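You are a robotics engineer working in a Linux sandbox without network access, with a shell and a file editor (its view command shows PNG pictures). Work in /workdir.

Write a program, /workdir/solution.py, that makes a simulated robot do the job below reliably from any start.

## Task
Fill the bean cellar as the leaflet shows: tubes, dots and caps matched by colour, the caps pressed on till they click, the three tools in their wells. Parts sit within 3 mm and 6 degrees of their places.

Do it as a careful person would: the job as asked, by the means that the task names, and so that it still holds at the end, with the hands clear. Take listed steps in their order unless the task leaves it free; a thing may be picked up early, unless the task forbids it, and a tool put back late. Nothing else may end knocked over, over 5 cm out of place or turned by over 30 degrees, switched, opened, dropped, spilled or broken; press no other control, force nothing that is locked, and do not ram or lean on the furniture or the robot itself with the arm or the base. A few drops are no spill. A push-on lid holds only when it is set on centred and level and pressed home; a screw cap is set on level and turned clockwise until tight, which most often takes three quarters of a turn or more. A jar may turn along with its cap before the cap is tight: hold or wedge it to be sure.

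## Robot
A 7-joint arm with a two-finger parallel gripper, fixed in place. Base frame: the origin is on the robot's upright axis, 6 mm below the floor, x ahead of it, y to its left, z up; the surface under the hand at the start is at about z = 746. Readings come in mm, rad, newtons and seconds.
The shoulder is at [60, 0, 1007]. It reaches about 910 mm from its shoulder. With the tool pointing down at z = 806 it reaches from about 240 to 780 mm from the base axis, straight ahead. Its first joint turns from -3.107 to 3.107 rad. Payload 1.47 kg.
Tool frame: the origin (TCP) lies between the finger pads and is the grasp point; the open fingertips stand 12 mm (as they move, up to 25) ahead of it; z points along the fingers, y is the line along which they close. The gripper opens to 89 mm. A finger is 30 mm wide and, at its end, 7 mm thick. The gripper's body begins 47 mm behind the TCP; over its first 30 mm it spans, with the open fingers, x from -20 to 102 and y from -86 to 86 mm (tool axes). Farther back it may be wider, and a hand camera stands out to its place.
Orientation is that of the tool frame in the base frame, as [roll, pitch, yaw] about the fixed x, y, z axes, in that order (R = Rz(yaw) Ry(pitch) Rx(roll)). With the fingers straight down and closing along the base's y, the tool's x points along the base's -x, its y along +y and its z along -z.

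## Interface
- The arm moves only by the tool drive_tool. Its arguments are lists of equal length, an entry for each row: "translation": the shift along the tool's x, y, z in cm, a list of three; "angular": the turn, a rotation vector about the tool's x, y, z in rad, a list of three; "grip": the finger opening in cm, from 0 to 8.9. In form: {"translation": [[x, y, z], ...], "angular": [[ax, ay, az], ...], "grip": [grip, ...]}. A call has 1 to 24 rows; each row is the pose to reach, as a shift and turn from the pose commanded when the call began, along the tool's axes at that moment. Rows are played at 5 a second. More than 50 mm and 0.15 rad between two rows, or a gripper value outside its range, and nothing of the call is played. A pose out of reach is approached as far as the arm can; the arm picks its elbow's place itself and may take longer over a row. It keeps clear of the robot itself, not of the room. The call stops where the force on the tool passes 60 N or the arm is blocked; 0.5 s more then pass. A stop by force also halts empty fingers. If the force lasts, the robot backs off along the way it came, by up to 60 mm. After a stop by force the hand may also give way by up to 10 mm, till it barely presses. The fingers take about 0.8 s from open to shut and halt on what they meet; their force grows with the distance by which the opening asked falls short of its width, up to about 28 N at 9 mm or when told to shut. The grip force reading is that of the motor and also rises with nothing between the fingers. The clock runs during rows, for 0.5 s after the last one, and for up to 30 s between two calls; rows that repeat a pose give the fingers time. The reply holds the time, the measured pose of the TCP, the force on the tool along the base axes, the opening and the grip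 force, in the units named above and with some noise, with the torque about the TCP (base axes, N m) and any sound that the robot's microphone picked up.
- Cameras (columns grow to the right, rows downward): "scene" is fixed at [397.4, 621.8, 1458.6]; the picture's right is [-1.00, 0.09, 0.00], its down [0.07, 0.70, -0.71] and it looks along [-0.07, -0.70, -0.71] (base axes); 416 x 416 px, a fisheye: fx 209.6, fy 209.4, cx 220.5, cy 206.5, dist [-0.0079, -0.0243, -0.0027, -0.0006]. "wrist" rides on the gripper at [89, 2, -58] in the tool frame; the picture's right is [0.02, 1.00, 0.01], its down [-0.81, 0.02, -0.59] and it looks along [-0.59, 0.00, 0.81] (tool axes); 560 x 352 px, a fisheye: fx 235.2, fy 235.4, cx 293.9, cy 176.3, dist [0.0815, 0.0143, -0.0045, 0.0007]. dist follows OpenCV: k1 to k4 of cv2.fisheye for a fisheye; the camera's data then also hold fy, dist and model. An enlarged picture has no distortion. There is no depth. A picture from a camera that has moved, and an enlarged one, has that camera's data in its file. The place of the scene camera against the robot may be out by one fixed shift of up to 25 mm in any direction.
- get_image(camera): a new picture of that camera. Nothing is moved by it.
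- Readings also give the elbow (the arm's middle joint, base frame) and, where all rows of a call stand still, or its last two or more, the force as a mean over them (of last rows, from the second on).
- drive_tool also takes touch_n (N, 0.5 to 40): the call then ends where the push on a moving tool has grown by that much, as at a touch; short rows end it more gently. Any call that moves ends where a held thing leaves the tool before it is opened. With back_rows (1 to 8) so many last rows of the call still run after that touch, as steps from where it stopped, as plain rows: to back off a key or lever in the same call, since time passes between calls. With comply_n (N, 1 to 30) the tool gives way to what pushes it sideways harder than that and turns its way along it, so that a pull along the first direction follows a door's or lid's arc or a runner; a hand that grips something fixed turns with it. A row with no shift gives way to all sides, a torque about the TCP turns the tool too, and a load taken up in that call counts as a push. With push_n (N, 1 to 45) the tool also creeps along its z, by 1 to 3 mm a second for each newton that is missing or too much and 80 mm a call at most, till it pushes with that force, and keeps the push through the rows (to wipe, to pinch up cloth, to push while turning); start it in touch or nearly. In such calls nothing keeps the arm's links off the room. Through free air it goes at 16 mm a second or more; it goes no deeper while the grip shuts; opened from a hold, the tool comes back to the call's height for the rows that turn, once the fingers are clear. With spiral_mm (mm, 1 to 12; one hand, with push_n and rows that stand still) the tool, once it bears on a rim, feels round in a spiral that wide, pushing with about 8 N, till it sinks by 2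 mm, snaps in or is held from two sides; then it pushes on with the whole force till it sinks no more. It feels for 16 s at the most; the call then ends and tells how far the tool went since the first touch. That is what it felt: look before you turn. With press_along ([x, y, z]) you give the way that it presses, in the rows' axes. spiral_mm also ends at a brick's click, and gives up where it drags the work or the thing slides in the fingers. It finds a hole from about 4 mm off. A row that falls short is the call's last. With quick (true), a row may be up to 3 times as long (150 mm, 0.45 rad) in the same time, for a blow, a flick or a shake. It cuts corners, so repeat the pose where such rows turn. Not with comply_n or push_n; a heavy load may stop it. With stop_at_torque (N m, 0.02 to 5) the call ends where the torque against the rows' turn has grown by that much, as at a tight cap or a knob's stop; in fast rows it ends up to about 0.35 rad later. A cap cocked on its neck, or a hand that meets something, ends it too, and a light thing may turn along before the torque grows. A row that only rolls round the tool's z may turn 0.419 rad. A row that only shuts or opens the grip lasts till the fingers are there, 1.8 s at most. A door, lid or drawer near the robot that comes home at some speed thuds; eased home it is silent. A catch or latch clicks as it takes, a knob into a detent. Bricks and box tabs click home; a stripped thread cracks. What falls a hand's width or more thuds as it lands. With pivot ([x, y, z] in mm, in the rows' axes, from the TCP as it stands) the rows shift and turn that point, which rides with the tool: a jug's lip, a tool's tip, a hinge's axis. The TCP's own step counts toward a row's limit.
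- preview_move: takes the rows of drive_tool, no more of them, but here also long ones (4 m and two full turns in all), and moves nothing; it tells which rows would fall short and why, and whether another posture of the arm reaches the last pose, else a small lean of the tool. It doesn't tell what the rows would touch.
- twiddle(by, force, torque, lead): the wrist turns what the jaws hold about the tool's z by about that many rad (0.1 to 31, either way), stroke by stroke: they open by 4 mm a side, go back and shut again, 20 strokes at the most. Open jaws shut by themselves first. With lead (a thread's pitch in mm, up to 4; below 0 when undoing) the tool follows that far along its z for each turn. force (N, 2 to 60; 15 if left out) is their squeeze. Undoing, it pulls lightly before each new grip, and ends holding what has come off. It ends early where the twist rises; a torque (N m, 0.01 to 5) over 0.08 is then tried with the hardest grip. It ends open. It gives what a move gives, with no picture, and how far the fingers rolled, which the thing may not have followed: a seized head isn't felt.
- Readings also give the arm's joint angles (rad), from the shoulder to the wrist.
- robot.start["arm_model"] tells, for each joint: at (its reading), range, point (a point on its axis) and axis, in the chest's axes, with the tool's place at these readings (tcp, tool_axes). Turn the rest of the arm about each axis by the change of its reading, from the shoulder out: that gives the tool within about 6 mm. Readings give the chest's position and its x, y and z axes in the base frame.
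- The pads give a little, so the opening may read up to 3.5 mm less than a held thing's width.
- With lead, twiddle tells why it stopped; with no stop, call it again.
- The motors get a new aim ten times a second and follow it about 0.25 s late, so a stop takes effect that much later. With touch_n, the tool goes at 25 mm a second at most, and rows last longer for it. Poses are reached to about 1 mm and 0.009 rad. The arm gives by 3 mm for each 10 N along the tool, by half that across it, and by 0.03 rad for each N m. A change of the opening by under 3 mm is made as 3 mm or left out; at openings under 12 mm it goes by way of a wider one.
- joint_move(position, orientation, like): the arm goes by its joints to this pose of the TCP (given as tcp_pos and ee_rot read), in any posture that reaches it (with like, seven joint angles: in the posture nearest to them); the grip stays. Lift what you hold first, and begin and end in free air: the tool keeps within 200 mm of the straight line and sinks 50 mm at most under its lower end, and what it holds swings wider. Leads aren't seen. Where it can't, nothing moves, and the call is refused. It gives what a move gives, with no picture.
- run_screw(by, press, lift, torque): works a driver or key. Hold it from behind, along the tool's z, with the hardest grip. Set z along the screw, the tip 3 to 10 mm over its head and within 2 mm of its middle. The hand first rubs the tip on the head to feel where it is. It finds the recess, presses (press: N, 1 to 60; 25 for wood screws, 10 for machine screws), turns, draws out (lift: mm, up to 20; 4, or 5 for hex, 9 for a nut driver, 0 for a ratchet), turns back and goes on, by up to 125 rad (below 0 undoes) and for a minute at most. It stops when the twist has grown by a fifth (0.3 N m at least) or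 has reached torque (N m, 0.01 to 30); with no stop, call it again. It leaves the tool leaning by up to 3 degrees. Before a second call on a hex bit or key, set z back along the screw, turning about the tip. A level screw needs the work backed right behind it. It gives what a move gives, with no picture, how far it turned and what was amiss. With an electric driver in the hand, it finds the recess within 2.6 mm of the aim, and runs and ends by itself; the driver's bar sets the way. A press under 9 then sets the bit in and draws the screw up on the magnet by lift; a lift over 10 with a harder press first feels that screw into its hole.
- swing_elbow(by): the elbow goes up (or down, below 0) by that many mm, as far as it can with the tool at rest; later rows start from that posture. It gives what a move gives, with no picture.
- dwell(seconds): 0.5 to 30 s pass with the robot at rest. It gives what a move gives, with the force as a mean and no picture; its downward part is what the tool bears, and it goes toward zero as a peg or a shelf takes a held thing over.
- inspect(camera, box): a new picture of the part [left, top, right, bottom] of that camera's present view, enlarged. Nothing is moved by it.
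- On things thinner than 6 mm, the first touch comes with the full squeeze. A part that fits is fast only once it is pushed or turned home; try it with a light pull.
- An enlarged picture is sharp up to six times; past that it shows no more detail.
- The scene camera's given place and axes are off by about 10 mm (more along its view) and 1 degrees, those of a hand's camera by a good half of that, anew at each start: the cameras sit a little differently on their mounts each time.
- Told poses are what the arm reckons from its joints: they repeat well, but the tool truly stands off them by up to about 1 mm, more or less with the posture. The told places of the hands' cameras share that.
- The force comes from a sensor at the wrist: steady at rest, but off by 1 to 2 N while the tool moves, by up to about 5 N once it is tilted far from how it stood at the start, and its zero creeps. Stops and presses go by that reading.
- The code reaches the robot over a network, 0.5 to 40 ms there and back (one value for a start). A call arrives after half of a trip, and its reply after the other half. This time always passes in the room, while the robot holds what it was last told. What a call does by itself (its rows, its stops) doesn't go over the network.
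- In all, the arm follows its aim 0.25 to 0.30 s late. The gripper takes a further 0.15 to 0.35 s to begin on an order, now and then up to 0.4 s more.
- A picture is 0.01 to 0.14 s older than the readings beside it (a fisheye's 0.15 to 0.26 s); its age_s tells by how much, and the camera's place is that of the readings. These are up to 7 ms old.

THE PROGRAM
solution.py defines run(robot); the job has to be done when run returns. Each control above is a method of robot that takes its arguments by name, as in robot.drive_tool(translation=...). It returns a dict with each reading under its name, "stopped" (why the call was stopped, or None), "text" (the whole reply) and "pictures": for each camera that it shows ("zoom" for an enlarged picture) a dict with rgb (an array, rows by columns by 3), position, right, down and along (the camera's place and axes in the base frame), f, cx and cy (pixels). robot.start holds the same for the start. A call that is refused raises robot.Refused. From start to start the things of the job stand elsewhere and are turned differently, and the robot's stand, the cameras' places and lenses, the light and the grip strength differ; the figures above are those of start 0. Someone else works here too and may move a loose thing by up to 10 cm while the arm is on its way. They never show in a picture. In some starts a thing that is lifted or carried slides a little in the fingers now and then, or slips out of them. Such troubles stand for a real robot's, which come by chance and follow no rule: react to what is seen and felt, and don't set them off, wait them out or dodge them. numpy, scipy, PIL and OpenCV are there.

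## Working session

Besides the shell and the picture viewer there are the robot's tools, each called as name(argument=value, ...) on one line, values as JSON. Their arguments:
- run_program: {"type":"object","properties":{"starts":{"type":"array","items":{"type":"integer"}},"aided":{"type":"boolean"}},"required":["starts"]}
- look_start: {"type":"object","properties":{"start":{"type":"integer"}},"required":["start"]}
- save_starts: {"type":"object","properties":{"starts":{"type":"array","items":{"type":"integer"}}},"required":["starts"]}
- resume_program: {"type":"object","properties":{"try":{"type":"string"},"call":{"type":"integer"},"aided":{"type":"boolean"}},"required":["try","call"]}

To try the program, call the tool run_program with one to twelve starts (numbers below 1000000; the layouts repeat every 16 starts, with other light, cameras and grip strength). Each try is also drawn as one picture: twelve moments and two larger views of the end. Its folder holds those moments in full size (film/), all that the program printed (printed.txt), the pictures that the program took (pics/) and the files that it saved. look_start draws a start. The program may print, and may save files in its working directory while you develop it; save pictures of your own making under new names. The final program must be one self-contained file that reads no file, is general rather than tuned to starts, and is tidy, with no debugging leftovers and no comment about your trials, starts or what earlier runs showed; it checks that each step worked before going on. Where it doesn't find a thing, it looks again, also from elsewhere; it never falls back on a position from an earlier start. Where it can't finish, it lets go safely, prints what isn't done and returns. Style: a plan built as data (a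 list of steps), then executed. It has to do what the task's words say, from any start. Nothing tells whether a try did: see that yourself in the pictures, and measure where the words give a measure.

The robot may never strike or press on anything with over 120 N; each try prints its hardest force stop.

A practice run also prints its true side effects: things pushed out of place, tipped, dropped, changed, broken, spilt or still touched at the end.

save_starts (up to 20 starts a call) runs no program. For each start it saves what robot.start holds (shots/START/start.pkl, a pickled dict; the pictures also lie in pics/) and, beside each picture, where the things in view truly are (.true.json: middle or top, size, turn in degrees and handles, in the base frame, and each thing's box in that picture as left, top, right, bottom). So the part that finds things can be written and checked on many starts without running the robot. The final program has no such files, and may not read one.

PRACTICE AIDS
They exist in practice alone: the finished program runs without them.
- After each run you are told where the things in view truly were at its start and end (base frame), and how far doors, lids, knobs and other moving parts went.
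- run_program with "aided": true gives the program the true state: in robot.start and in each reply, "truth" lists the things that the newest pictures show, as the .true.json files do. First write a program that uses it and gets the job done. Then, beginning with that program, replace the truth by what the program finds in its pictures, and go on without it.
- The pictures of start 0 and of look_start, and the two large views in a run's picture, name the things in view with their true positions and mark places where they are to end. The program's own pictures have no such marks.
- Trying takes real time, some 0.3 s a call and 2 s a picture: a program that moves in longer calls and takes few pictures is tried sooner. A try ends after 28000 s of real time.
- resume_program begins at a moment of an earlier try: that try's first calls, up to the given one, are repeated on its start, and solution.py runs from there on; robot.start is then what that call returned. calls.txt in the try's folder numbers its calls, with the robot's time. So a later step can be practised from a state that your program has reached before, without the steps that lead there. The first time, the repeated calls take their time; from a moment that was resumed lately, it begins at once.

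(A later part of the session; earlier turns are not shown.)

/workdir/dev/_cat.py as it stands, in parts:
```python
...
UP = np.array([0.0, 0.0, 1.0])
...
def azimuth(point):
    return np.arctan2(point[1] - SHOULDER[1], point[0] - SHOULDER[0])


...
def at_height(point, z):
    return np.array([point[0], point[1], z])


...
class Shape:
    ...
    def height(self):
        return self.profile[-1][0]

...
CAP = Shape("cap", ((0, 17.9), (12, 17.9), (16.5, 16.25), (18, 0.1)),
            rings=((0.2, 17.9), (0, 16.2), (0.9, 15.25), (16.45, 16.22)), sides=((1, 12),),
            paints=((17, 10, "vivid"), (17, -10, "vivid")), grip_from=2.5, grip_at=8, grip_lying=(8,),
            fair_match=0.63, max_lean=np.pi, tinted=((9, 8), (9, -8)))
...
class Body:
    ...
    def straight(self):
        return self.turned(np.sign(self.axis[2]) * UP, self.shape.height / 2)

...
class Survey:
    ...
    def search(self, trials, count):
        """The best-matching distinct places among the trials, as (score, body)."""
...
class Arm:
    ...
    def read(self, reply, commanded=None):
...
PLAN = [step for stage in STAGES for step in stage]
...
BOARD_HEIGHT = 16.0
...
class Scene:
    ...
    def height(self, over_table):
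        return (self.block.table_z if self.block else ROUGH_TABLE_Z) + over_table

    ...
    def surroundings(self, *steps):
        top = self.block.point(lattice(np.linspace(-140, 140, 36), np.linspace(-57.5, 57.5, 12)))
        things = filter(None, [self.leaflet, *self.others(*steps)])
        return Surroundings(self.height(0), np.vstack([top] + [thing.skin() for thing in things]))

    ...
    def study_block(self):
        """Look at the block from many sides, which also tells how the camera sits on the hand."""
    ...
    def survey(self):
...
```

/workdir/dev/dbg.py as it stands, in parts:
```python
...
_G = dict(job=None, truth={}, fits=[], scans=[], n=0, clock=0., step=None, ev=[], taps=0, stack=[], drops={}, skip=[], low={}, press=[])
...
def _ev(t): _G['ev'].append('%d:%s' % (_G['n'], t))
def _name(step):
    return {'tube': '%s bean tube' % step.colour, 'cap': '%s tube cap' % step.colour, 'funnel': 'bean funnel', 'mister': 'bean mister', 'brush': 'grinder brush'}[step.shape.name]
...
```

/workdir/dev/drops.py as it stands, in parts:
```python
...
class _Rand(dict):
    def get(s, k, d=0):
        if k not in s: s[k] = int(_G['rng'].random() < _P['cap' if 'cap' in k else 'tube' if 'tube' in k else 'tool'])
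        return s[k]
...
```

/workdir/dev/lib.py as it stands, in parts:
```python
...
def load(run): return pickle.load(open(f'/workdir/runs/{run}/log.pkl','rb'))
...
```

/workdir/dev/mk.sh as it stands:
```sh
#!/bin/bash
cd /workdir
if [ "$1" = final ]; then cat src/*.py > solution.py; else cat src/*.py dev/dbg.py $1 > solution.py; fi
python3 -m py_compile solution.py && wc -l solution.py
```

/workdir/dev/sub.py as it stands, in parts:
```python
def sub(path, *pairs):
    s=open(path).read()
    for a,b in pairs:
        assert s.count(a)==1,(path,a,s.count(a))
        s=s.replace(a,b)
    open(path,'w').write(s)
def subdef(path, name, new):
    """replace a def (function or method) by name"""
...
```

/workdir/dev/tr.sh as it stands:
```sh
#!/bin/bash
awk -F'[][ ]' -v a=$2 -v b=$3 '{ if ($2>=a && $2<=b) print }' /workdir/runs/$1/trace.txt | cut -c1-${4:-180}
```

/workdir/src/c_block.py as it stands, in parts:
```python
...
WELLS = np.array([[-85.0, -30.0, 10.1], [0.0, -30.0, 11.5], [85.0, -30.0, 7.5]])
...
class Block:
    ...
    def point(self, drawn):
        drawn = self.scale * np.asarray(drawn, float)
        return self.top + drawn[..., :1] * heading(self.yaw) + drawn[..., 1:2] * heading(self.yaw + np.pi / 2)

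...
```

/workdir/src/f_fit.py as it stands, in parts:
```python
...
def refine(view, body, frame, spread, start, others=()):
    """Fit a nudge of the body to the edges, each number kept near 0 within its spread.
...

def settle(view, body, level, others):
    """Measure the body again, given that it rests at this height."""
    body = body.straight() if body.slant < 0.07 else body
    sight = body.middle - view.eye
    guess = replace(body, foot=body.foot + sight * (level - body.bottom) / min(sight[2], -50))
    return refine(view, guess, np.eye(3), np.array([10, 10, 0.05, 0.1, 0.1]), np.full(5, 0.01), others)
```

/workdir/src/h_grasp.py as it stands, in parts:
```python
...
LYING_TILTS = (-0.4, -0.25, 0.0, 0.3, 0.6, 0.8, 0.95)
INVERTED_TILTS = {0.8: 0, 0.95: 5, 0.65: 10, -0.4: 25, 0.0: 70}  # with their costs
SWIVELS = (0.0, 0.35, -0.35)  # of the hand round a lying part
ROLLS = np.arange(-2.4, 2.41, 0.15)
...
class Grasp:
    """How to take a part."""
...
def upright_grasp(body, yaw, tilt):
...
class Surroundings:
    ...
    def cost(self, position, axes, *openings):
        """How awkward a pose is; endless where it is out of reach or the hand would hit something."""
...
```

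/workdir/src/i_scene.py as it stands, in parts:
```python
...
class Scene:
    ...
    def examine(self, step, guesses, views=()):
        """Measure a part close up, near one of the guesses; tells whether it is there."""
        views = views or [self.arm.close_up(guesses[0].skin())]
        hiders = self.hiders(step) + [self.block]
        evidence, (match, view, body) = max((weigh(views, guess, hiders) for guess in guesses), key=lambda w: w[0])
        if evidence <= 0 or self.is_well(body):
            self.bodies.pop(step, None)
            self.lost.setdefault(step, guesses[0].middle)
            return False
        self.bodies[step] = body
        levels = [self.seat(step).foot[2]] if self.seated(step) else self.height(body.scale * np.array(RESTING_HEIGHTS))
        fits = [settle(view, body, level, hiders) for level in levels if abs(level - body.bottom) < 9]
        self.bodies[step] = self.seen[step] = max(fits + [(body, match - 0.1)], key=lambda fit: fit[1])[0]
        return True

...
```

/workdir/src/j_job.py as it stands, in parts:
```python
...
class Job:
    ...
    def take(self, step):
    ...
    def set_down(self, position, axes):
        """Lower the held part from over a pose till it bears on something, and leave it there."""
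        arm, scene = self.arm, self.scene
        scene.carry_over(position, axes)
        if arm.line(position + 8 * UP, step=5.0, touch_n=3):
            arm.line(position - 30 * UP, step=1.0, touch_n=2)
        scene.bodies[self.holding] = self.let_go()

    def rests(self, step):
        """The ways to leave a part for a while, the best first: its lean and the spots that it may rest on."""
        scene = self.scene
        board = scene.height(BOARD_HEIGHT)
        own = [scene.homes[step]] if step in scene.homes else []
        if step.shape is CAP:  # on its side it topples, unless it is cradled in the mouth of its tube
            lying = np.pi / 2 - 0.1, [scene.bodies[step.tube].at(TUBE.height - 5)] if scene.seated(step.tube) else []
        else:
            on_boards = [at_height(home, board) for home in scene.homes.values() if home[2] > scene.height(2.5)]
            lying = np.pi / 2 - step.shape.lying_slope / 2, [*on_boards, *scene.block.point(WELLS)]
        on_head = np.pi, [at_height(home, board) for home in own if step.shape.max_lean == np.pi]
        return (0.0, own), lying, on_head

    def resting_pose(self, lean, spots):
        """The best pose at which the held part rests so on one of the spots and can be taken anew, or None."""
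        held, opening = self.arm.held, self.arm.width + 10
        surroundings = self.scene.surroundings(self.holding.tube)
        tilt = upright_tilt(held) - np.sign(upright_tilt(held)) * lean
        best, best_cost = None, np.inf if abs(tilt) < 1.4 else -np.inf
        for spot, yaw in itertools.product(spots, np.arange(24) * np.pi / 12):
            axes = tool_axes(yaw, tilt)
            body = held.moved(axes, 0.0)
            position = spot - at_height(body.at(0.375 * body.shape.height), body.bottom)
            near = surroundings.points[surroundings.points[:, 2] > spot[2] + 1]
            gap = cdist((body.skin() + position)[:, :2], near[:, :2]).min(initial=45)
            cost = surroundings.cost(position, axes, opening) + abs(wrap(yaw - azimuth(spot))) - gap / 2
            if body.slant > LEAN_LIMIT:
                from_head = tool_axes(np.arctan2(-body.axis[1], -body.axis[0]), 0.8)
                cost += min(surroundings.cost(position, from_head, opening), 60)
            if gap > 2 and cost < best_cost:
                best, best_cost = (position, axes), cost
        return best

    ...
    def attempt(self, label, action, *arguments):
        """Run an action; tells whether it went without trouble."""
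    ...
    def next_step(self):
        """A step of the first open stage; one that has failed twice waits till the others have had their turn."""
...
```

```bash
cd /workdir && python3 - <<'E'
import sys; sys.path.insert(0,'dev')
from sub import *
subdef('src/f_fit.py', 'settle', '''def settle(view, body, level, others):
    """Measure the body again, given that it rests at this height; the farther off that is, the worse the match."""
    body = body.straight() if body.slant < 0.07 else body
    sight, rise = body.middle - view.eye, level - body.bottom
    guess = replace(body, foot=body.foot + sight * rise / min(sight[2], -50))
    body, match = refine(view, guess, np.eye(3), np.array([10, 10, 0.05, 0.1, 0.1]), np.full(5, 0.01), others)
    return body, match - 0.02 * abs(rise)
''')
sub('src/i_scene.py', ("[(body, match - 0.1)]", "[(body, match - 0.14)]"))
E
grep -v "   d \|viewpoints\|block True\|best \[\|measure confirm\|CONFIRM\|REFIND\|SEEK" runs/026_start136/trace.txt | awk -F'[][ ]' '$2>=900 && $2<=1130' | cut -c1-150 | head -60
```

```text
[900 1896s] SET_DOWN
[906 1910s] MOVED green tube cap [430.0, -311.0, 854.0] [164.0, -447.0, 605.0] 87 tcp was [ 423.6 -288.8  859.6]
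[907 1911s] MOVED green tube cap [164.0, -447.0, 605.0] [-88.0, -178.0, 55.0] 165 tcp was [ 423.5 -288.8  859.5]
[907 1913s] TROUBLE hover held like this, there is no room for the hand at its place
[907 1913s] PERFORM funnel
[907 1913s] grasp [180.  -6. -53.] az -53 open 61 room 42.3
[912 1922s] measure reach_for funnel 0.69 d [-2.  -0.5  2. ] ax [0. 0.] mid [ 462.2 -542.6  776.3] /0 T[ 463 -543  776]/0
[914 1926s] measure reach_for funnel 0.75 d [-0.2 -0.  -0.1] ax [-0.   0.1] mid [ 462.  -542.7  776.4] /0 T[ 463 -543  776]/0
[916 1930s] measure reach_for funnel 0.75 d [-0.1 -0.1  0.2] ax [-0.1  0.2] mid [ 462.  -542.8  776.7] /0 T[ 463 -543  776]/0
[921 1939s] TROUBLE go it slipped out of the fingers
[921 1939s] PERFORM funnel
[924 1945s]    j 0 [ 346.5 -385.4 1058.7] F [-1  0  0] w 34.4 J [ 0.  -0.2 -0.   1.4  0. ] T[ 638 -550  771]/180
[963 2040s]    j 0 [ 359.8 -375.3 1058.8] F [-1  0  0] w 88.8 J [ 0.   0.1  0.   1.4 -0.9] T[ 638 -550  771]/180
[973 2067s]    j 0 [ 442.1 -290.4 1058.8] F [-1  0  0] w 88.8 J [-0.  -0.2  0.   1.4 -0. ] T[ 638 -550  771]/180
[975 2070s] grasp [180. -46. -43.] az -44 open 32 room 9.9
[978 2076s] measure reach_for funnel 0.87 d [-0.7  0.4 -0.4] ax [ 0. -0.] mid [ 637.1 -549.6  772.2] /180 T[ 638 -550  771]/180
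[980 2080s] measure reach_for funnel 0.88 d [-0.2  0.1  0.3] ax [-0.  0.] mid [ 637.3 -549.6  771.5] /180 T[ 638 -550  771]/180
[982 2083s] measure reach_for funnel 0.84 d [-0.3 -0.2  0.5] ax [-0.  -0.1] mid [ 637.2 -549.4  771.3] /180 T[ 638 -550  771]/180
[984 2086s] SET_DOWN
[990 2103s] TROUBLE hover held like this, there is no room for the hand at its place
[990 2103s] PERFORM funnel
[1005 2137s] grasp [-180.  -46.  -36.] az -54 open 32 room 73.8
[1008 2142s] measure reach_for funnel 0.95 d [ 0.3 -0.1 -0.1] ax [-0.   0.1] mid [ 461.7 -542.6  786.8] /180 T[ 462 -543  786]/180
[1010 2145s] measure reach_for funnel 0.86 d [ 0.1 -0.3  0.2] ax [-0.  0.] mid [ 461.7 -542.9  786.5] /180 T[ 462 -543  786]/180
[1012 2149s] measure reach_for funnel 0.82 d [ 0.1 -0.3  0.6] ax [ 0.  -0.1] mid [ 461.7 -542.6  786.1] /180 T[ 462 -543  786]/180
[1014 2152s] SET_DOWN
[1017 2155s] joint_move REFUSED it found no way there; nothing moved
[1017 2155s] joint_move REFUSED it found no way there; nothing moved
[1021 2169s] TROUBLE hover held like this, there is no room for the hand at its place
[1021 2169s] PERFORM funnel
[1024 2175s]    j 0 [ 346.5 -385.2 1059.1] F [-1  0  0] w 27.7 J [-0.  -0.2 -0.   1.4  0. ] T[ 462 -543  786]/180
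[1038 2208s] grasp [180. -46. -71.] az -54 open 32 room 21.4
[1041 2213s] measure reach_for funnel 0.93 d [ 0.1 -0.6 -0.2] ax [-0.1  0. ] mid [ 461.4 -542.7  786.9] /180 T[ 462 -543  786]/180
[1043 2216s] measure reach_for funnel 0.91 d [-0.1  0.   0.4] ax [-0.1 -0. ] mid [ 461.5 -542.7  786.3] /180 T[ 462 -543  786]/180
[1045 2220s] measure reach_for funnel 0.77 d [0.2 0.4 0.5] ax [0. 0.] mid [ 461.7 -542.4  786.2] /180 T[ 462 -543  786]/180
[1047 2223s] SET_DOWN
[1053 2239s] TROUBLE hover held like this, there is no room for the hand at its place
[1053 2239s] PERFORM funnel
[1068 2273s] grasp [-180.  -46.  -19.] az -54 open 32 room 73.8
[1071 2279s] measure reach_for funnel 0.93 d [ 0.1 -0.1 -0.1] ax [0.  0.1] mid [ 461.6 -543.   786.8] /180 T[ 462 -543  786]/180
[1073 2282s] measure reach_for funnel 0.81 d [ 0.3  0.1 -0. ] ax [-0.  0.] mid [ 461.4 -543.3  786.7] /180 T[ 462 -543  786]/180
[1075 2285s] measure reach_for funnel 0.80 d [ 0.1 -0.1  0.3] ax [-0. -0.] mid [ 461.5 -543.2  786.4] /180 T[ 462 -543  786]/180
[1077 2288s] SET_DOWN
[1083 2306s] TROUBLE hover held like this, there is no room for the hand at its place
[1083 2306s] PERFORM funnel
[1086 2312s]    j 0 [ 346.5 -385.  1058.8] F [-1 -1  0] w 27.7 J [ 0.  -0.2  0.   1.4  0. ] T[ 462 -543  786]/180
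[1100 2344s] grasp [-180.  -46.   -2.] az -54 open 32 room 73.7
[1103 2349s] measure reach_for funnel 0.89 d [ 0.3 -0.1 -0.2] ax [0. 0.] mid [ 461.8 -543.2  786.9] /180 T[ 462 -543  786]/180
[1105 2353s] measure reach_for funnel 0.86 d [-0.2  0.   0.2] ax [ 0. -0.] mid [ 461.7 -543.4  786.5] /180 T[ 462 -543  786]/180
[1107 2356s] measure reach_for funnel 0.79 d [-0.1 -0.   0.4] ax [ 0. -0.] mid [ 461.6 -543.5  786.3] /180 T[ 462 -543  786]/180
[1109 2359s] SET_DOWN
[1115 2377s] TROUBLE hover held like this, there is no room for the hand at its place
[1115 2377s] PERFORM funnel
[1118 2382s]    j 0 [ 346.  -385.4 1058.4] F [-1 -1  0] w 27.7 J [ 0.  -0.2  0.   1.4 -0. ] T[ 462 -543  786]/180
```

```bash
cd /workdir && python3 - <<'E'
import glob,re
for f in sorted(glob.glob('runs/02[0-6]_*/trace.txt')):
    L=open(f).read().split('\n'); step=None
    for i,l in enumerate(L):
        if 'PERFORM' in l: step=l.split('PERFORM ')[1]
        if 'grasp [' in l: g=l.split('grasp ')[1][:22]; gs=step; gi=i
        if 'SET_DOWN' in l and 'cap' in gs:
            before=[re.findall(r'T\[.*',x) for x in L[gi:i]]; before=[b[0] for b in before if b]
            rows=[]
            for x in L[i+1:i+16]:
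                if 'TROUBLE' in x or 'SEEK' in x: break
                if ' t2 ' in x or rows:
                    m=re.search(r'F (\[.*?\]) w (\S+).*?(T\[.*)?$',x); 
                    if m: rows.append('%s %s'%(m.group(1).replace('  ',' '),m.group(3)))
            print(f.split('/')[1][:3],f.split('start')[1][:3],l.split()[0],g,before[-1].split('/')[1] if before else '', '|',' ; '.join(rows[-3:]))
E
```

```text
024 122 [361 [180.  -6. -22.] az -5 0 | [0 0 0] T[ 669 -103  756]/0 ; [0 0 0] T[ 669 -103  756]/0 ; [1 0 0] T[ 669 -103  756]/0
024 122 [660 [180. -46.  53.] az 18 180 | 
024 123 [730 [180. -46.  52.] az 52 180 | [ 0 -1 0] T[525 294 859]/85 ; [ 0 0 -1] T[608 176 743]/0 ; [ 0 0 -1] T[608 176 743]/0
024 124 [530 [-179.  -38.  124.] az 180 | [0 0 0] T[517 455 854]/84 ; [0 0 0] T[669 375 751]/179 ; [ 0 0 -1] T[669 375 751]/180
024 124 [578 [-180.  -46.   92.] az 180 | [ 1 0 -1] T[513 458 854]/89 ; [ 1 0 -1] T[513 457 854]/90 ; [ 0 0 -1] T[513 457 854]/90
024 124 [671 [180.  23. -45.] az 46 3 | [-1 0 0] T[515 455 854]/82 ; [-1 0 -1] T[522 436 848]/157 ; [-1 0 0] T[522 436 848]/157
025 131 [604 [180. -46.  90.] az -3 90 | [-1 0 -1] T[413 -79 869]/85 ; [-1 0 -1] T[ 416 -121  796]/0 ; [-1 -1 -1] T[ 416 -121  796]/0
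026 136 [815 [180. -46.  29.] az -4 180 | [-2 -1 0] T[ 429 -311  854]/84 ; [-2 -1 0] T[ 338 -405  755]/173 ; [-1 -1 -1] T[ 335 -405  752]/180
026 136 [900 [180. -46. -56.] az -5 180 | [-2 -1 0] T[ 430 -311  854]/85 ; [-2 -1 -1] T[ 164 -447  605]/87 ; [-2 -1 -1] T[ -88 -178   55]/165
026 138 [632 [-180.  -54.  125.] az 180 | [0 0 0] T[501 294 847]/88 ; [0 0 0] T[503 297 847]/90 ; [0 0 0] T[503 297 847]/90
026 138 [725 [180. -46. -46.] az 33 0 | [0 0 0] T[499 290 848]/84 ; [0 0 0] T[480 281 841]/158 ; [0 0 0] T[480 281 841]/158
026 138 [751 [180. -34.  50.] az 34 158 | [0 0 1] T[498 293 847]/83 ; [0 0 1] T[426 311 740]/180 ; [0 0 0] T[426 311 740]/180
026 138 [807 [180. -46. -54.] az 40 180 | [0 0 0] T[501 294 850]/84 ; [2 2 2] T[484 371 740]/180 ; [0 0 0] T[484 371 740]/180
026 138 [859 [-180.  -46.  -19.] az 180 | 
026 138 [914 [-180.  -46.  -37.] az 180 | [1 1 1] T[501 293 852]/84 ; [2 2 3] T[494 359 740]/180 ; [1 1 0] T[494 359 740]/180
026 138 [974 [180. -54. -72.] az 40 180 | [1 1 1] T[501 290 847]/84 ; [1 1 1] T[515 258 779]/180 ; [2 1 0] T[515 258 779]/180
026 145 [524 [-180.    0.  101.] az 90 | [-1 0 0] T[138 670 756]/90 ; [0 0 0] T[138 670 756]/90 ; [ 0 0 -1] T[138 670 756]/90
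026 150 [748 [-180.  -46.  -18.] az  | [0 0 1] None ; [0 0 0] None ; [0 0 0] None
026 150 [781 [-180.    0.   69.] az  | [0 0 0] None ; [0 0 0] None ; [0 0 0] None
026 150 [814 [-180.  -37.   36.] az 180 | [-1 0 1] T[371 233 855]/84 ; [0 0 0] T[430 195 786]/180 ; [0 0 0] T[430 195 786]/180
026 150 [865 [-180.  -46.   88.] az 180 | [ 0 -1 0] T[372 233 855]/84 ; [0 0 0] T[423 197 786]/180 ; [0 0 0] T[423 197 786]/180
026 150 [928 [-177.  -34.  167.] az 168 | [0 0 1] T[418 231 855]/85 ; [0 0 0] T[475 198 787]/172 ; [0 0 0] T[476 197 786]/180
```

```bash
cd /workdir && cat dev/drops.py; grep -n "^WELLS\|^HOLES\|^DOTS\|^MARKS\|^OPENINGS\|RADI" src/c_block.py; python3 - <<'E'
import json,glob
f=sorted(glob.glob('/workdir/shots/0/pics/*.true.json'))[0]
T=json.load(open(f)); T=T if isinstance(T,list) else T.get('things',T)
for t in T:
    if 'board' in t['name'] or 'red' in t['name']: print(t)
E
cat > dev/exp5.py <<'E'

def _true(arm, step):
    arm.robot.get_image(camera='wrist')
    return _G['truth'].get(_name(step))

def _work(self):
    sc, arm = self.scene, self.arm
    _G['job'] = self
    sc.study_block(); sc.survey()
    rng = arm.robot.rng
    tubes = [s for s in PLAN[:6] if sc.bodies[s].foot[2] > 0]
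    mid = np.median([sc.bodies[s].foot for s in tubes], 0)
    caps = PLAN[6:12]
    # turn caps over on the empty block and leave them on their heads at home
    for step in caps[:4]:
        _G['step'] = step
        try:
            body = sc.bodies[step]; sur = sc.surroundings(step)
            gs = [Grasp(*upright_grasp(body, azimuth(body.foot) + r, 0.85), 50, abs(r)) for r in ROLLS]
            g = min(gs, key=lambda g: g.cost + sur.cost(body.foot + g.offset, g.axes, 50))
            self.choose_grasp = lambda s: g
            self.take(step); del self.choose_grasp
            self.set_down(*self.resting_pose(1.7, [sc.block.point((x, 0)) for x in (-45, 45)]))
            t = _true(arm, step); print('flip', step, t and t['tilt'])
            if t and t['tilt'] > 170:
                sc.bodies[step] = replace(body, foot=np.array(t['centre']) + 9 * UP, axis=-UP)
                self.attempts[step] = 3; self.take(step); self.attempts[step] = 0
                self.set_down(*self.resting_pose(np.pi, [at_height(sc.homes[step], sc.height(16))]))
            self.tried[step].clear()
        except (Trouble, TypeError) as e:
            print('prep', e); self.__dict__.pop('choose_grasp', None)
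            if arm.held: self.set_down(*self.origin)
    _ev('PREPARED')
    _rest(self)

def _rest(self):
    sc = self.scene
    _G['skip'] = [str(s) for s in PLAN[:10]]
    while step := self.next_step():
        self.attempts[step] += 1
        self.attempt(step, self.perform, step)
Job.work = _work
MAX_ATTEMPTS = 6
E
python3 - <<'E'
import sys; sys.path.insert(0,'dev')
from sub import *
import shutil; shutil.copytree('src','dev/src_v2',dirs_exist_ok=True)
subdef('src/j_job.py','rests','''    def rests(self, step):
        """The ways to leave a part for a while, the best first: its lean and the spots that it may rest on."""
        scene = self.scene
        board = scene.height(BOARD_HEIGHT)
        own = [scene.homes[step]] if step in scene.homes else []
        wells = [at_height(home, board) for other, home in scene.homes.items()
                 if home[2] > scene.height(2.5) and (other.shape is not CAP or step.shape is not CAP)]
        wells += list(scene.block.point(WELLS))
        on_side = np.pi / 2 - step.shape.lying_slope / 2
        on_head = [at_height(home, board) for home in own if step.shape.max_lean == np.pi]
        return (0.0, own), (on_side, wells), (on_side + 0.2, wells), (1.85, wells), (np.pi, on_head)
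''')
sub('src/j_job.py', ("self.scene.surroundings(self.holding.tube)", "self.scene.surroundings()"))
sub('src/h_grasp.py', ("{0.8: 0, 0.95: 5, 0.65: 10, -0.4: 25, 0.0: 70}", "{0.95: 0, 0.8: 10, 0.65: 25, -0.4: 40, 0.0: 70}"))
E
dev/mk.sh dev/exp5.py
```

```text
# ======== random injected drops
class _Rand(dict):
    def get(s, k, d=0):
        if k not in s: s[k] = int(_G['rng'].random() < _P['cap' if 'cap' in k else 'tube' if 'tube' in k else 'tool'])
        return s[k]
_P = dict(cap=.35, tube=.35, tool=.6)
_G['drops'] = _Rand()
def _drop(s, kw):
    n = len(kw['grip']); k = int(s.rng.integers(0, n - 2)); g = kw['grip'][0]
    T = (kw['translation'] + kw['translation'][-1:] * 4)[:k + 4]; A = (kw['angular'] + kw['angular'][-1:] * 4)[:k + 4]
    s.r.drive_tool(translation=T, angular=A, grip=[g] * k + [min(8.9, g + 2.5)] * 4); _G['n'] += 1
    _ev('DROP ' + str(_G['step']))
    return {**s.r.drive_tool(translation=[[0, 0, 0]] * 2, angular=[[0, 0, 0]] * 2, grip=[g] * 2), 'stopped': 'left'}
_Spy.drop = _drop
_init = _Spy.__init__
def _i(s, r): _init(s, r); s.rng = _G['rng'] = np.random.default_rng()
_Spy.__init__ = _i
_gone = set()
_seek0 = Scene.seek
def _seek(sc, step):
    try: return _seek0(sc, step)
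    except Trouble as e:
        if 'not found' in str(e): _gone.add(step); print('GONE', step, _G['last'].get(_name(step), {}).get('centre'))
        raise
Scene.seek = _seek
def _remaining(j):
    for s in _rem(j):
        if s not in _gone and (j.attempts[s] >= 9 or _G.get('last', {}).get(_name(s), {}).get('centre', [0, 0, 800])[2] < 700) and not j.arm.held:
            _gone.add(s); t = _G['last'].get(_name(s), {}); print('GIVEUP', _G['n'], s, t.get('centre'), t.get('tilt'))
    return [s for s in _rem(j) if s not in _gone and not (s.shape is CAP and s.tube in _gone)]
Job.remaining = _remaining
_att = Job.attempt
def _attempt(j, label, action, *a):
    import io, contextlib
    b = io.StringIO()
    with contextlib.redirect_stdout(b): r = _att(j, label, action, *a)
    for l in b.getvalue().splitlines():
        if 'slipped' not in l: print(_G['n'], l[:60])
    return r
Job.attempt = _attempt
5:HOLES = np.array([[-112.5 + 45 * i, 28.0, 15.6] for i in range(6)])
6:WELLS = np.array([[-85.0, -30.0, 10.1], [0.0, -30.0, 11.5], [85.0, -30.0, 7.5]])
7:DOTS = np.array([[x, 3.0, 5.0] for x in HOLES[:, 0]])
8:MARKS = np.vstack([HOLES, WELLS, DOTS])
9:OPENINGS = tuple(range(9))
{'name': 'red bean tube', 'centre': [603.0, 14.0, 796.0], 'size': [30.0, 30.0, 89.0], 'yaw': 86.0, 'tilt': 0, 'foot_top_z': [751.0, 840.0], 'box': [157, 212, 166, 228]}
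{'name': 'red tube cap', 'centre': [356.0, 528.0, 772.0], 'size': [36.0, 36.0, 18.0], 'yaw': -49.0, 'tilt': 0, 'foot_top_z': [762.0, 781.0], 'box': [226, 333, 239, 344]}
2056 solution.py
```

run_program(starts=[161,162,167,169], aided=true)

```text
start 161: the program ran to its end; ended at 925 s after 492 calls; force stops 0; side effects: none; picture: runs/030_start161/film.png
truly, at the start (base frame, mm): bean cellar block middle [482.0, 363.0, 761.0], turned 48.0 degrees; red bean tube middle [662.0, 164.0, 790.0], turned -11.0 degrees; orange bean tube middle [216.0, 691.0, 785.0], turned 48.0 degrees; yellow bean tube middle [612.0, 205.0, 790.0], turned -35.0 degrees; green bean tube middle [617.0, 110.0, 790.0], turned -131.0 degrees; blue bean tube middle [567.0, 152.0, 790.0], turned 113.0 degrees; purple bean tube middle [667.0, 68.0, 790.0], turned 166.0 degrees; bean funnel middle [221.0, 497.0, 776.0], turned 140.0 degrees; grinder brush middle [685.0, 269.0, 788.0], turned 90.0 degrees; red tube cap middle [308.0, 561.0, 766.0], turned -7.0 degrees; orange tube cap middle [295.0, 640.0, 766.0], turned 6.0 degrees; yellow tube cap middle [251.0, 591.0, 766.0], turned 77.0 degrees; green tube cap middle [325.0, 511.0, 766.0], turned 142.0 degrees; blue tube cap middle [373.0, 540.0, 766.0], turned 84.0 degrees; purple tube cap middle [347.0, 611.0, 766.0], turned -147.0 degrees
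truly, at the end (base frame, mm): bean cellar block middle [482.0, 363.0, 761.0], turned 48.0 degrees; red bean tube middle [387.0, 298.0, 797.0], turned 31.0 degrees; orange bean tube middle [416.0, 332.0, 797.0], turned -11.0 degrees; yellow bean tube middle [613.0, 206.0, 790.0], turned -51.0 degrees; green bean tube middle [617.0, 110.0, 790.0], turned -131.0 degrees; blue bean tube middle [567.0, 152.0, 790.0], turned 113.0 degrees; purple bean tube middle [667.0, 68.0, 790.0], turned 166.0 degrees; bean funnel middle [221.0, 497.0, 776.0], turned 140.0 degrees; bean mister middle [761.0, 204.0, 783.0], turned 9.0 degrees; grinder brush middle [685.0, 269.0, 788.0], turned 90.0 degrees; red tube cap middle [444.0, 364.0, 787.0], turned 40.0 degrees; orange tube cap middle [290.0, 611.0, 766.0], turned -21.0 degrees; yellow tube cap middle [251.0, 591.0, 766.0], turned -150.0 degrees; green tube cap middle [326.0, 510.0, 766.0], turned -56.0 degrees; blue tube cap middle [373.0, 540.0, 766.0], turned 84.0 degrees; purple tube cap middle [347.0, 611.0, 766.0], turned -147.0 degrees
flip red cap 163
flip orange cap 180
flip yellow cap 180
flip green cap 180
yellow tube: it did not go in
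yellow tube: it did not go in
yellow tube: it did not go in
yellow tube: it did not go in
yellow tube: it did not go in
yellow tube: it did not go in
Not done: yellow tube, green tube, blue tube, purple tube, red cap, orange cap, yellow cap, green cap
swings 4 missed taps 48 snaps [] real 1663 cpu 85 1:jm ; 54:out of reach, approached as far as the arm can: ro ; 84:out of reach, approached as far as the arm can: ro ; 92:jm ; 130:FLIP ; 159:out of reach, approached as far as the arm can: ro ; 164:PREPARED ; 165:FLIP ; 166:out of reach, approached as far as the arm can: ro ; 169:jm ; 259:the tool went since the first touch: [-4.7, 0.7, - ; 293:the tool went since the first touch: [0.7, -1.0, - ; 356:the tool went since the first touch: [0.6, -3.4, 0 ; 389:the tool went since the first touch: [-0.1, -3.2,  ; 451:the tool went since the first touch: [0.6, 0.4, 0. ; 454:slid 4 ; 485:the tool we

start 162: the program ran to its end; ended at 1112 s after 564 calls; force stops 0; side effects: none; picture: runs/030_start162/film.png
truly, at the start (base frame, mm): bean cellar block middle [396.0, 279.0, 753.0], turned 55.0 degrees; red bean tube middle [344.0, 499.0, 781.0], turned -87.0 degrees; orange bean tube middle [205.0, 532.0, 781.0], turned -157.0 degrees; yellow bean tube middle [252.0, 490.0, 781.0], turned -28.0 degrees; green bean tube middle [297.0, 541.0, 781.0], turned -177.0 degrees; blue bean tube middle [299.0, 449.0, 781.0], turned -133.0 degrees; purple bean tube middle [250.0, 583.0, 781.0], turned -40.0 degrees; bean funnel middle [720.0, 125.0, 767.0], turned 74.0 degrees; grinder brush middle [227.0, 390.0, 779.0], turned 43.0 degrees; red tube cap middle [613.0, -14.0, 757.0], turned 77.0 degrees; orange tube cap middle [650.0, 51.0, 757.0],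 turned -61.0 degrees; yellow tube cap middle [623.0, 91.0, 757.0], turned -24.0 degrees; green tube cap middle [652.0, -42.0, 757.0], turned 80.0 degrees; blue tube cap middle [585.0, 40.0, 757.0], turned -24.0 degrees; purple tube cap middle [690.0, 14.0, 757.0], turned 32.0 degrees; tube cap board middle [675.0, 68.0, 741.0], turned -38.0 degrees
truly, at the end (base frame, mm): bean cellar block middle [396.0, 279.0, 753.0], turned 55.0 degrees; red bean tube middle [313.0, 205.0, 787.0], turned -107.0 degrees; orange bean tube middle [337.0, 241.0, 787.0], turned 148.0 degrees; yellow bean tube middle [362.0, 276.0, 787.0], turned 4.0 degrees; green bean tube middle [386.0, 312.0, 787.0], turned 156.0 degrees; blue bean tube middle [411.0, 348.0, 787.0], turned -154.0 degrees; bean funnel middle [720.0, 125.0, 767.0], turned 74.0 degrees; bean mister middle [161.0, 581.0, 769.0], turned -146.0 degrees; grinder brush middle [227.0, 390.0, 779.0], turned 43.0 degrees; red tube cap middle [251.0, 489.0, 755.0], turned -23.0 degrees; orange tube cap middle [337.0, 241.0, 827.0], turned -86.0 degrees; yellow tube cap middle [362.0, 276.0, 827.0], turned 7.0 degrees; green tube cap middle [405.0, 246.0, 781.0], turned 71.0 degrees; blue tube cap middle [585.0, 40.0, 757.0], turned -24.0 degrees; purple tube cap middle [690.0, 14.0, 757.0], turned 32.0 degrees; bean tube board middle [239.0, 476.0, 741.0], turned -42.0 degrees
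flip red cap 180
flip orange cap 180
prep it slipped out of the fingers
prep the fingers did not close on it
flip green cap None
red cap: held like this, there is no room for the hand at its place
red cap: held like this, there is no room for the hand at its place
red cap: held like this, there is no room for the hand at its place
red cap: it is no longer where it was
red cap: held like this, there is no room for the hand at its place
red cap: held like this, there is no room for the hand at its place
Not done: red cap, green cap
swings 17 missed taps 0 snaps [-1, -1] real 1640 cpu 178 2:jm ; 37:out of reach, approached as far as the arm can: ro ; 48:out of reach, approached as far as the arm can: ro ; 102:heard: thud ; 102:stopped in row 11: the held thing left the tool ; 104:FLIP ; 113:FLIP ; 114:out of reach, approached as far as the arm can: ro ; 117:jm ; 133:PREPARED ; 135:out of reach, approached as far as the arm can: ro ; 145:out of reach, approached as far as the arm can: ro ; 329:out of reach, approached as far as the arm can: ro ; 363:out of reach, approached as far as the arm can: ro ; 376:out of reach, approached as far as the arm can: ro ; 389:out of reach, app

start 167: the program ran to its end; ended at 153 s after 82 calls; force stops 0; side effects: cellar cap red is still touched; picture: runs/030_start167/film.png
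truly, at the start (base frame, mm): bean cellar block middle [478.0, 323.0, 761.0], turned -58.0 degrees; red bean tube middle [620.0, 35.0, 789.0], turned -172.0 degrees; orange bean tube middle [551.0, 137.0, 789.0], turned -172.0 degrees; yellow bean tube middle [190.0, 635.0, 784.0], turned -128.0 degrees; green bean tube middle [586.0, 86.0, 789.0], turned -14.0 degrees; blue bean tube middle [675.0, 72.0, 789.0], turned 53.0 degrees; purple bean tube middle [641.0, 123.0, 789.0], turned -37.0 degrees; bean funnel middle [266.0, 517.0, 775.0], turned -3.0 degrees; bean mister middle [484.0, 75.0, 782.0], turned -61.0 degrees; grinder brush middle [537.0, -4.0, 787.0], turned -40.0 degrees; red tube cap middle [199.0, 439.0, 766.0], turned 146.0 degrees; orange tube cap middle [227.0, 344.0, 766.0], turned 178.0 degrees; green tube cap middle [239.0, 404.0, 766.0], turned 134.0 degrees; purple tube cap middle [188.0, 393.0, 766.0], turned 15.0 degrees; bean tube board middle [570.0, 75.0, 750.0], turned -56.0 degrees; bean cellar leaflet middle [649.0, 513.0, 875.0], turned -55.0 degrees
truly, at the end (base frame, mm): bean cellar block middle [478.0, 323.0, 761.0], turned -58.0 degrees; red bean tube middle [620.0, 35.0, 789.0], turned -172.0 degrees; orange bean tube middle [551.0, 137.0, 789.0], turned -172.0 degrees; yellow bean tube middle [190.0, 635.0, 784.0], turned -128.0 degrees; green bean tube middle [586.0, 86.0, 789.0], turned -14.0 degrees; blue bean tube middle [675.0, 72.0, 789.0], turned 53.0 degrees; purple bean tube middle [641.0, 123.0, 789.0], turned -37.0 degrees; bean funnel middle [266.0, 517.0, 775.0], turned -3.0 degrees; bean mister middle [484.0, 75.0, 782.0], turned -61.0 degrees; grinder brush middle [537.0, -4.0, 787.0], turned -40.0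 degrees; red tube cap middle [441.0, 346.0, 907.0], turned 161.0 degrees; blue tube cap middle [138.0, 484.0, 766.0], turned -164.0 degrees; bean cellar leaflet middle [649.0, 513.0, 875.0], turned -55.0 degrees; tube cap board middle [224.0, 460.0, 750.0], turned -36.0 degrees; bean tube board middle [570.0, 75.0, 750.0], turned -56.0 degrees
flip red cap 180
prep the arm did not get there
CRASH ~~~^^^^^^^^^^^^^^^^^^^^^^^^^^^^^^^^^^^^^^^^^^^^^^^^^^^^^^^^^^^^^^^^^^^^^^^^
  File "solution.py", line 1967, in new
    try: r = old(*a, **k)
             ~~~^^^^^^^^^
  File "solution.py", line 1311, in go
    raise Trouble("the arm did not get there")
<run_path>.Trouble: the arm did not get there

swings 1 missed taps 0 snaps [] real 231 cpu 13 2:jm ; 17:out of reach, approached as far as the arm can: ro ; 36:jm ; 68:FLIP ; 68:out of reach, approached as far as the arm can: ro ; 69:out of reach, approached as far as the arm can: ro ; 70:out of reach, approached as far as the arm can: ro ; 71:REFUSED joint_move ; 71:REFUSED joint_move ; 71:out of reach, approached as far as the arm can: ro ; 72:REFUSED joint_move ; 72:out of reach, approached as far as the arm can: ro ; 73:out of reach, approached as far as the arm can: ro ; 74:out of reach, approached as far as the arm can: ro ; 75:REFUSED joint_move ; 75:REFUSED joint_move ; 75:out

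start 169: the program ran to its end; ended at 898 s after 480 calls; force stops 0; side effects: none; picture: runs/030_start169/film.png
truly, at the start (base frame, mm): bean cellar block middle [406.0, 279.0, 755.0], turned -43.0 degrees; red bean tube middle [597.0, 181.0, 785.0], turned 172.0 degrees; orange bean tube middle [647.0, 135.0, 785.0], turned -115.0 degrees; yellow bean tube middle [647.0, 234.0, 785.0], turned 124.0 degrees; green bean tube middle [382.0, 484.0, 780.0], turned 51.0 degrees; blue bean tube middle [696.0, 188.0, 785.0], turned 55.0 degrees; purple bean tube middle [696.0, 89.0, 785.0], turned -13.0 degrees; bean funnel middle [229.0, 555.0, 770.0], turned -174.0 degrees; bean mister middle [542.0, 98.0, 778.0], turned -3.0 degrees; grinder brush middle [617.0, 28.0, 783.0], turned 169.0 degrees; red tube cap middle [218.0, 432.0, 760.0], turned 147.0 degrees; orange tube cap middle [133.0, 521.0, 760.0], turned -125.0 degrees; yellow tube cap middle [123.0, 424.0, 760.0], turned 28.0 degrees; green tube cap middle [150.0, 375.0, 760.0], turned 0.0 degrees; blue tube cap middle [80.0, 476.0, 760.0], turned -101.0 degrees; purple tube cap middle [162.0, 466.0, 760.0], turned 78.0 degrees
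truly, at the end (base frame, mm): bean cellar block middle [406.0, 279.0, 755.0], turned -43.0 degrees; red bean tube middle [342.0, 380.0, 792.0], turned -144.0 degrees; orange bean tube middle [376.0, 349.0, 792.0], turned -15.0 degrees; yellow bean tube middle [647.0, 234.0, 785.0], turned 104.0 degrees; green bean tube middle [382.0, 484.0, 780.0], turned 51.0 degrees; blue bean tube middle [696.0, 188.0, 785.0], turned 55.0 degrees; purple bean tube middle [696.0, 89.0, 785.0], turned -13.0 degrees; bean funnel middle [229.0, 555.0, 770.0], turned -174.0 degrees; bean mister middle [542.0, 98.0, 778.0], turned -4.0 degrees; grinder brush middle [617.0, 28.0, 783.0], turned 169.0 degrees; red tube cap middle [218.0, 431.0, 760.0], turned 51.0 degrees; orange tube cap middle [408.0, 314.0, 782.0], turned -54.0 degrees; yellow tube cap middle [123.0, 423.0, 760.0], turned -150.0 degrees; green tube cap middle [444.0, 282.0, 782.0], turned 13.0 degrees; blue tube cap middle [80.0, 476.0, 760.0], turned -101.0 degrees; purple tube cap middle [162.0, 466.0, 760.0], turned 78.0 degrees
flip red cap 180
flip orange cap 165
flip yellow cap 180
flip green cap 122
yellow tube: it did not go in
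yellow tube: it did not go in
yellow tube: it did not go in
yellow tube: it did not go in
yellow tube: it did not go in
yellow tube: it did not go in
Not done: yellow tube, green tube, blue tube, purple tube, red cap, orange cap, yellow cap, green cap
swings 6 missed taps 48 snaps [] real 1710 cpu 80 2:jm ; 37:out of reach, approached as far as the arm can: ro ; 67:out of reach, approached as far as the arm can: ro ; 75:FLIP ; 75:out of reach, approached as far as the arm can: ro ; 78:jm ; 131:out of reach, approached as far as the arm can: ro ; 147:PREPARED ; 184:slid 3 ; 210:slid 3 ; 242:the tool went since the first touch: [-0.8, -0.6,  ; 252:slid 3 ; 277:the tool went since the first touch: [-2.1, -0.9,  ; 309:out of reach, approached as far as the arm can: ro ; 341:the tool went since the first touch: [-1.9, -0.2,  ; 375:the tool went since the first touch: [-2.1, 2.5, - ; 406:out of
```

```bash
cd /workdir && dev/mk.sh final; dev/tr.sh 030_start167 54 74 215 | grep -v measure; cat > dev/capsets.py <<'E'
import glob,re,sys
for f in sorted(glob.glob('/workdir/runs/%s/trace.txt'%sys.argv[1])):
    L=open(f).read().split('\n'); step=None; gs=''
    for i,l in enumerate(L):
        if 'PERFORM' in l: step=l.split('PERFORM ')[1]
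        if step is None: continue
        if 'grasp [' in l:
            g=l.split('grasp ')[1]; gs=step; gi=i
            if 'cap' in gs: print(f.split('start')[1][:3],l.split()[0],gs,g,(re.findall(r'T\[.*',' '.join(L[i:i+6]))or[''])[0][:20])
        if 'TROUBLE' in l and 'cap' in gs and 'held like' not in l: print('      ',l)
        if 'SET_DOWN' in l and 'cap' in gs:
            rows=[]
            for x in L[i+1:i+20]:
                if 'TROUBLE' in x or 'SEEK' in x: break
                if ' t2 ' in x or ' t3 ' in x or rows:
                    m=re.search(r'F (\[.*?\]) w (\S+).*?(T\[.*)?$',x); 
                    if m: rows.append('%s'%(m.group(3)))
            print('       set',l.split()[0],' ; '.join(rows[-3:]))
E
python3 dev/capsets.py 030_start162
```

```text
1904 solution.py
[54 107s]    d 9 [474.6 287.6 901.7] F [0 0 0] w 44.0 J [ 0.   0.1 -1.6  0.5 -1.1] T[473 284 789]/180
[55 107s] grasp [180. -54.  17.] az 35 open 48 room 5.1
[56 109s]    d 3 [473.9 287.5 972.6] F [0 0 0] w 44.0 J [-0.2  0.1 -1.3  0.5 -1.4] T[473 284 789]/180
[57 115s]    d 24 [465.  282.7 972.2] F [0 0 0] w 48.0 J [-0.2  0.2  0.5  0.1 -0.5] T[473 284 789]/180
[58 117s]    d 7 [463.8 281.2 972.1] F [0 0 0] w 48.0 J [-0.4  1.3  0.5 -0.3  0.1] T[473 284 789]/180
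[59 118s]    d 5 [463.9 280.7 889.2] F [0 0 0] w 48.0 J [-0.4  2.   0.3 -0.6  0.4] T[473 284 789]/180
[61 122s]    d 13 t5 [462.8 280.3 834.4] F [0 0 0] w 48.0 J [-0.6  2.2  0.2 -0.7  0.6] T[473 284 789]/180
[63 125s]    d 8 t5 [462.9 280.3 807.3] F [0 0 0] w 48.0 J [-0.7  2.3  0.2 -0.8  0.7] T[473 284 789]/180
[65 127s]    d 2 [462.8 280.3 807.4] F [0 0 0] w 34.1 J [-0.7  2.3  0.2 -0.8  0.7] T[473 283 789]/180
[66 128s]    d 3 [463.1 280.2 827.7] F [0 0 0] w 34.1 J [-0.6  2.2  0.2 -0.7  0.6] T[473 283 809]/180
[66 128s] SET_DOWN
[67 129s]    d 3 [462.4 280.8 901. ] F [-1  0  0] w 34.1 J [-0.4  1.9  0.4 -0.5  0.3] T[472 284 882]/180
[68 133s]    d 19 [261.  427.3 900.9] F [0 0 0] w 34.1 J [-1.2  2.5  2.9 -1.7 -1.1] out of reach, approached as far as the arm can: row 13 (row 13: joint 6 at its end (1 is at the shoulder); sho T[269 421 882]/180
[69 134s]    d 5 [261.8 425.9 925.6] F [0 0 0] w 34.1 J [-1.2  2.3  3.1 -1.7 -1.2] out of reach, approached as far as the arm can: row 2 (row 2: joint 5, 6 at its end (1 is at the shoulder); sh T[269 420 907]/180
[70 136s]    d 20 [263.2 430.  945.8] F [0 0 0] w 34.1 J [-1.   2.4  2.8 -1.4 -1.2] out of reach, approached as far as the arm can: row 4 (row 4: the arm would meet the robot's body; short by 4. T[273 425 928]/177
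[71 136s] joint_move REFUSED it found no way there; nothing moved
[71 136s] joint_move REFUSED it found no way there; nothing moved
[71 140s]    d 20 [ 236.9  552.8 1038.8] F [0 0 0] w 34.1 J [-0.6  3.1  3.  -1.2 -2.8] out of reach, approached as far as the arm can: row 15 (row 15: joint 3, 5 at its end (1 is at the shoulder);  T[ 237  552 1018]
[72 140s] joint_move REFUSED it found no way there; nothing moved
[72 143s]    d 22 [203.2 471.6 936.9] F [0 0 0] w 34.1 J [-1.2  2.4  3.  -1.7 -1.3] out of reach, approached as far as the arm can: row 15 (row 15: joint 5, 6 at its end (1 is at the shoulder);  T[210 468 917]/172
[72 143s] TROUBLE go the arm did not get there
[72 143s] SET_DOWN
[73 144s]    d 3 [203.7 471.2 945.8] F [0 0 0] w 34.1 J [-1.2  2.4  3.  -1.7 -1.3] out of reach, approached as far as the arm can: row 1 (row 1: joint 5, 6 at its end (1 is at the shoulder); sh T[210 468 926]/172
[74 145s]    d 20 [204.3 471.6 956.6] F [0 0 0] w 34.1 J [-1.   2.5  2.9 -1.5 -1.3] out of reach, approached as far as the arm can: row 3 (row 3: the arm would meet the robot's body; short by 3. T[213 469 937]/175
162 [280 red cap [180. -55.  33.] az -1 open 49 room 11.9 
       set [290 T[341 500 768]/90 ; T[344 499 754]/176 ; T[344 499 754]/176
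162 [312 red cap [177. -59.  11.] az 60 open 49 room 15.3 T[344 499 754]/176 [
       set [321 T[250 491 767]/92 ; T[252 491 754]/177 ; T[252 491 754]/177
162 [378 orange cap [180.  -0.  23.] az 23 open 49 room 34.0 T[519 198 742]/0 [38
162 [420 yellow cap [180.   0.   9.] az 9 open 49 room 14.8 T[623  92 757]/0 [42
162 [460 red cap [-180.  -54.   17.] az 69 open 49 room 9.8 T[252 491 754]/177 [
       set [469 T[341 500 768]/92 ; T[342 499 755]/167 ; T[342 499 755]/167
162 [492 red cap [-169.  -44.   35.] az 60 open 49 room 8.9 T[342 499 755]/167 [
       [499 964s] TROUBLE reach_for it is no longer where it was
162 [515 red cap [178. -46.  -7.] az 60 open 49 room 37.9 T[342 499 755]/168 [
       set [524 T[250 490 765]/95 ; T[250 491 755]/168 ; T[250 491 755]/168
162 [548 red cap [-173.  -43.  -14.] az 69 open 49 room 7.5 T[250 491 755]/168 [
       set [557 T[250 490 766]/94 ; T[251 489 755]/166 ; T[251 489 755]/166
```

```bash
cd /workdir && python3 - <<'E'
import pickle,pprint
st=pickle.load(open('shots/0/start.pkl','rb'))
print(st.keys()); pprint.pprint(st['arm_model'],width=170,compact=True); print(st['chest position'],st['chest axes'],st['joint angles'],st['tcp_pos'],st['ee_rot'])
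E
```

```text
dict_keys(['stopped', 'text', 'clock', 'tcp_pos', 'ee_rot', 'contact_force', 'wrist_torque', 'grip_width', 'finger_force', 'joint angles', 'elbow', 'chest position', 'chest axes', 'pictures', 'arm_model'])
{'at': [1.16274, -0.26791, -0.64158, 2.15461, -0.17104, 1.20794, -2.53893],
 'axis': [[0.0, 0.0, 1.0], [-0.9179, 0.3968, 0.0], [-0.1051, -0.243, 0.9643], [-0.5063, 0.8477, 0.1585], [0.7721, 0.5274, -0.3546], [-0.5643, 0.8256, -0.0007],
          [0.0008, -0.0003, -1.0]],
 'point': [[60.0, 0.0, 0.0], [60.0, 0.0, 0.0], [29.2, -71.2, 282.5], [74.2, -46.4, 293.7], [368.4, 138.6, 243.7], [368.4, 138.6, 243.7], [431.2, 181.5, 146.7]],
 'range': [[-3.05433, 3.05433], [-2.02458, 2.05949], [-3.05433, 3.05433], [-0.05236, 3.15905], [-3.05433, 3.05433], [-1.65806, 3.10669], [-3.05433, 3.05433]],
 'slides': [False, False, False, False, False, False, False],
 'tcp': [431.3, 181.4, -3.1],
 'tool_axes': [[-1.0, 0.0031, -0.0008], [0.0031, 1.0, -0.0003], [0.0008, -0.0003, -1.0]]}
[0.0, 0.0, 1006.9] [[1.0, -0.0005, 0.0], [0.0005, 1.0, 0.0], [0.0, 0.0, 1.0]] [1.162, -0.269, -0.642, 2.154, -0.171, 1.208, -2.539] [431.3, 181.3, 1003.9] [-3.141, 0.0, 3.138]
```

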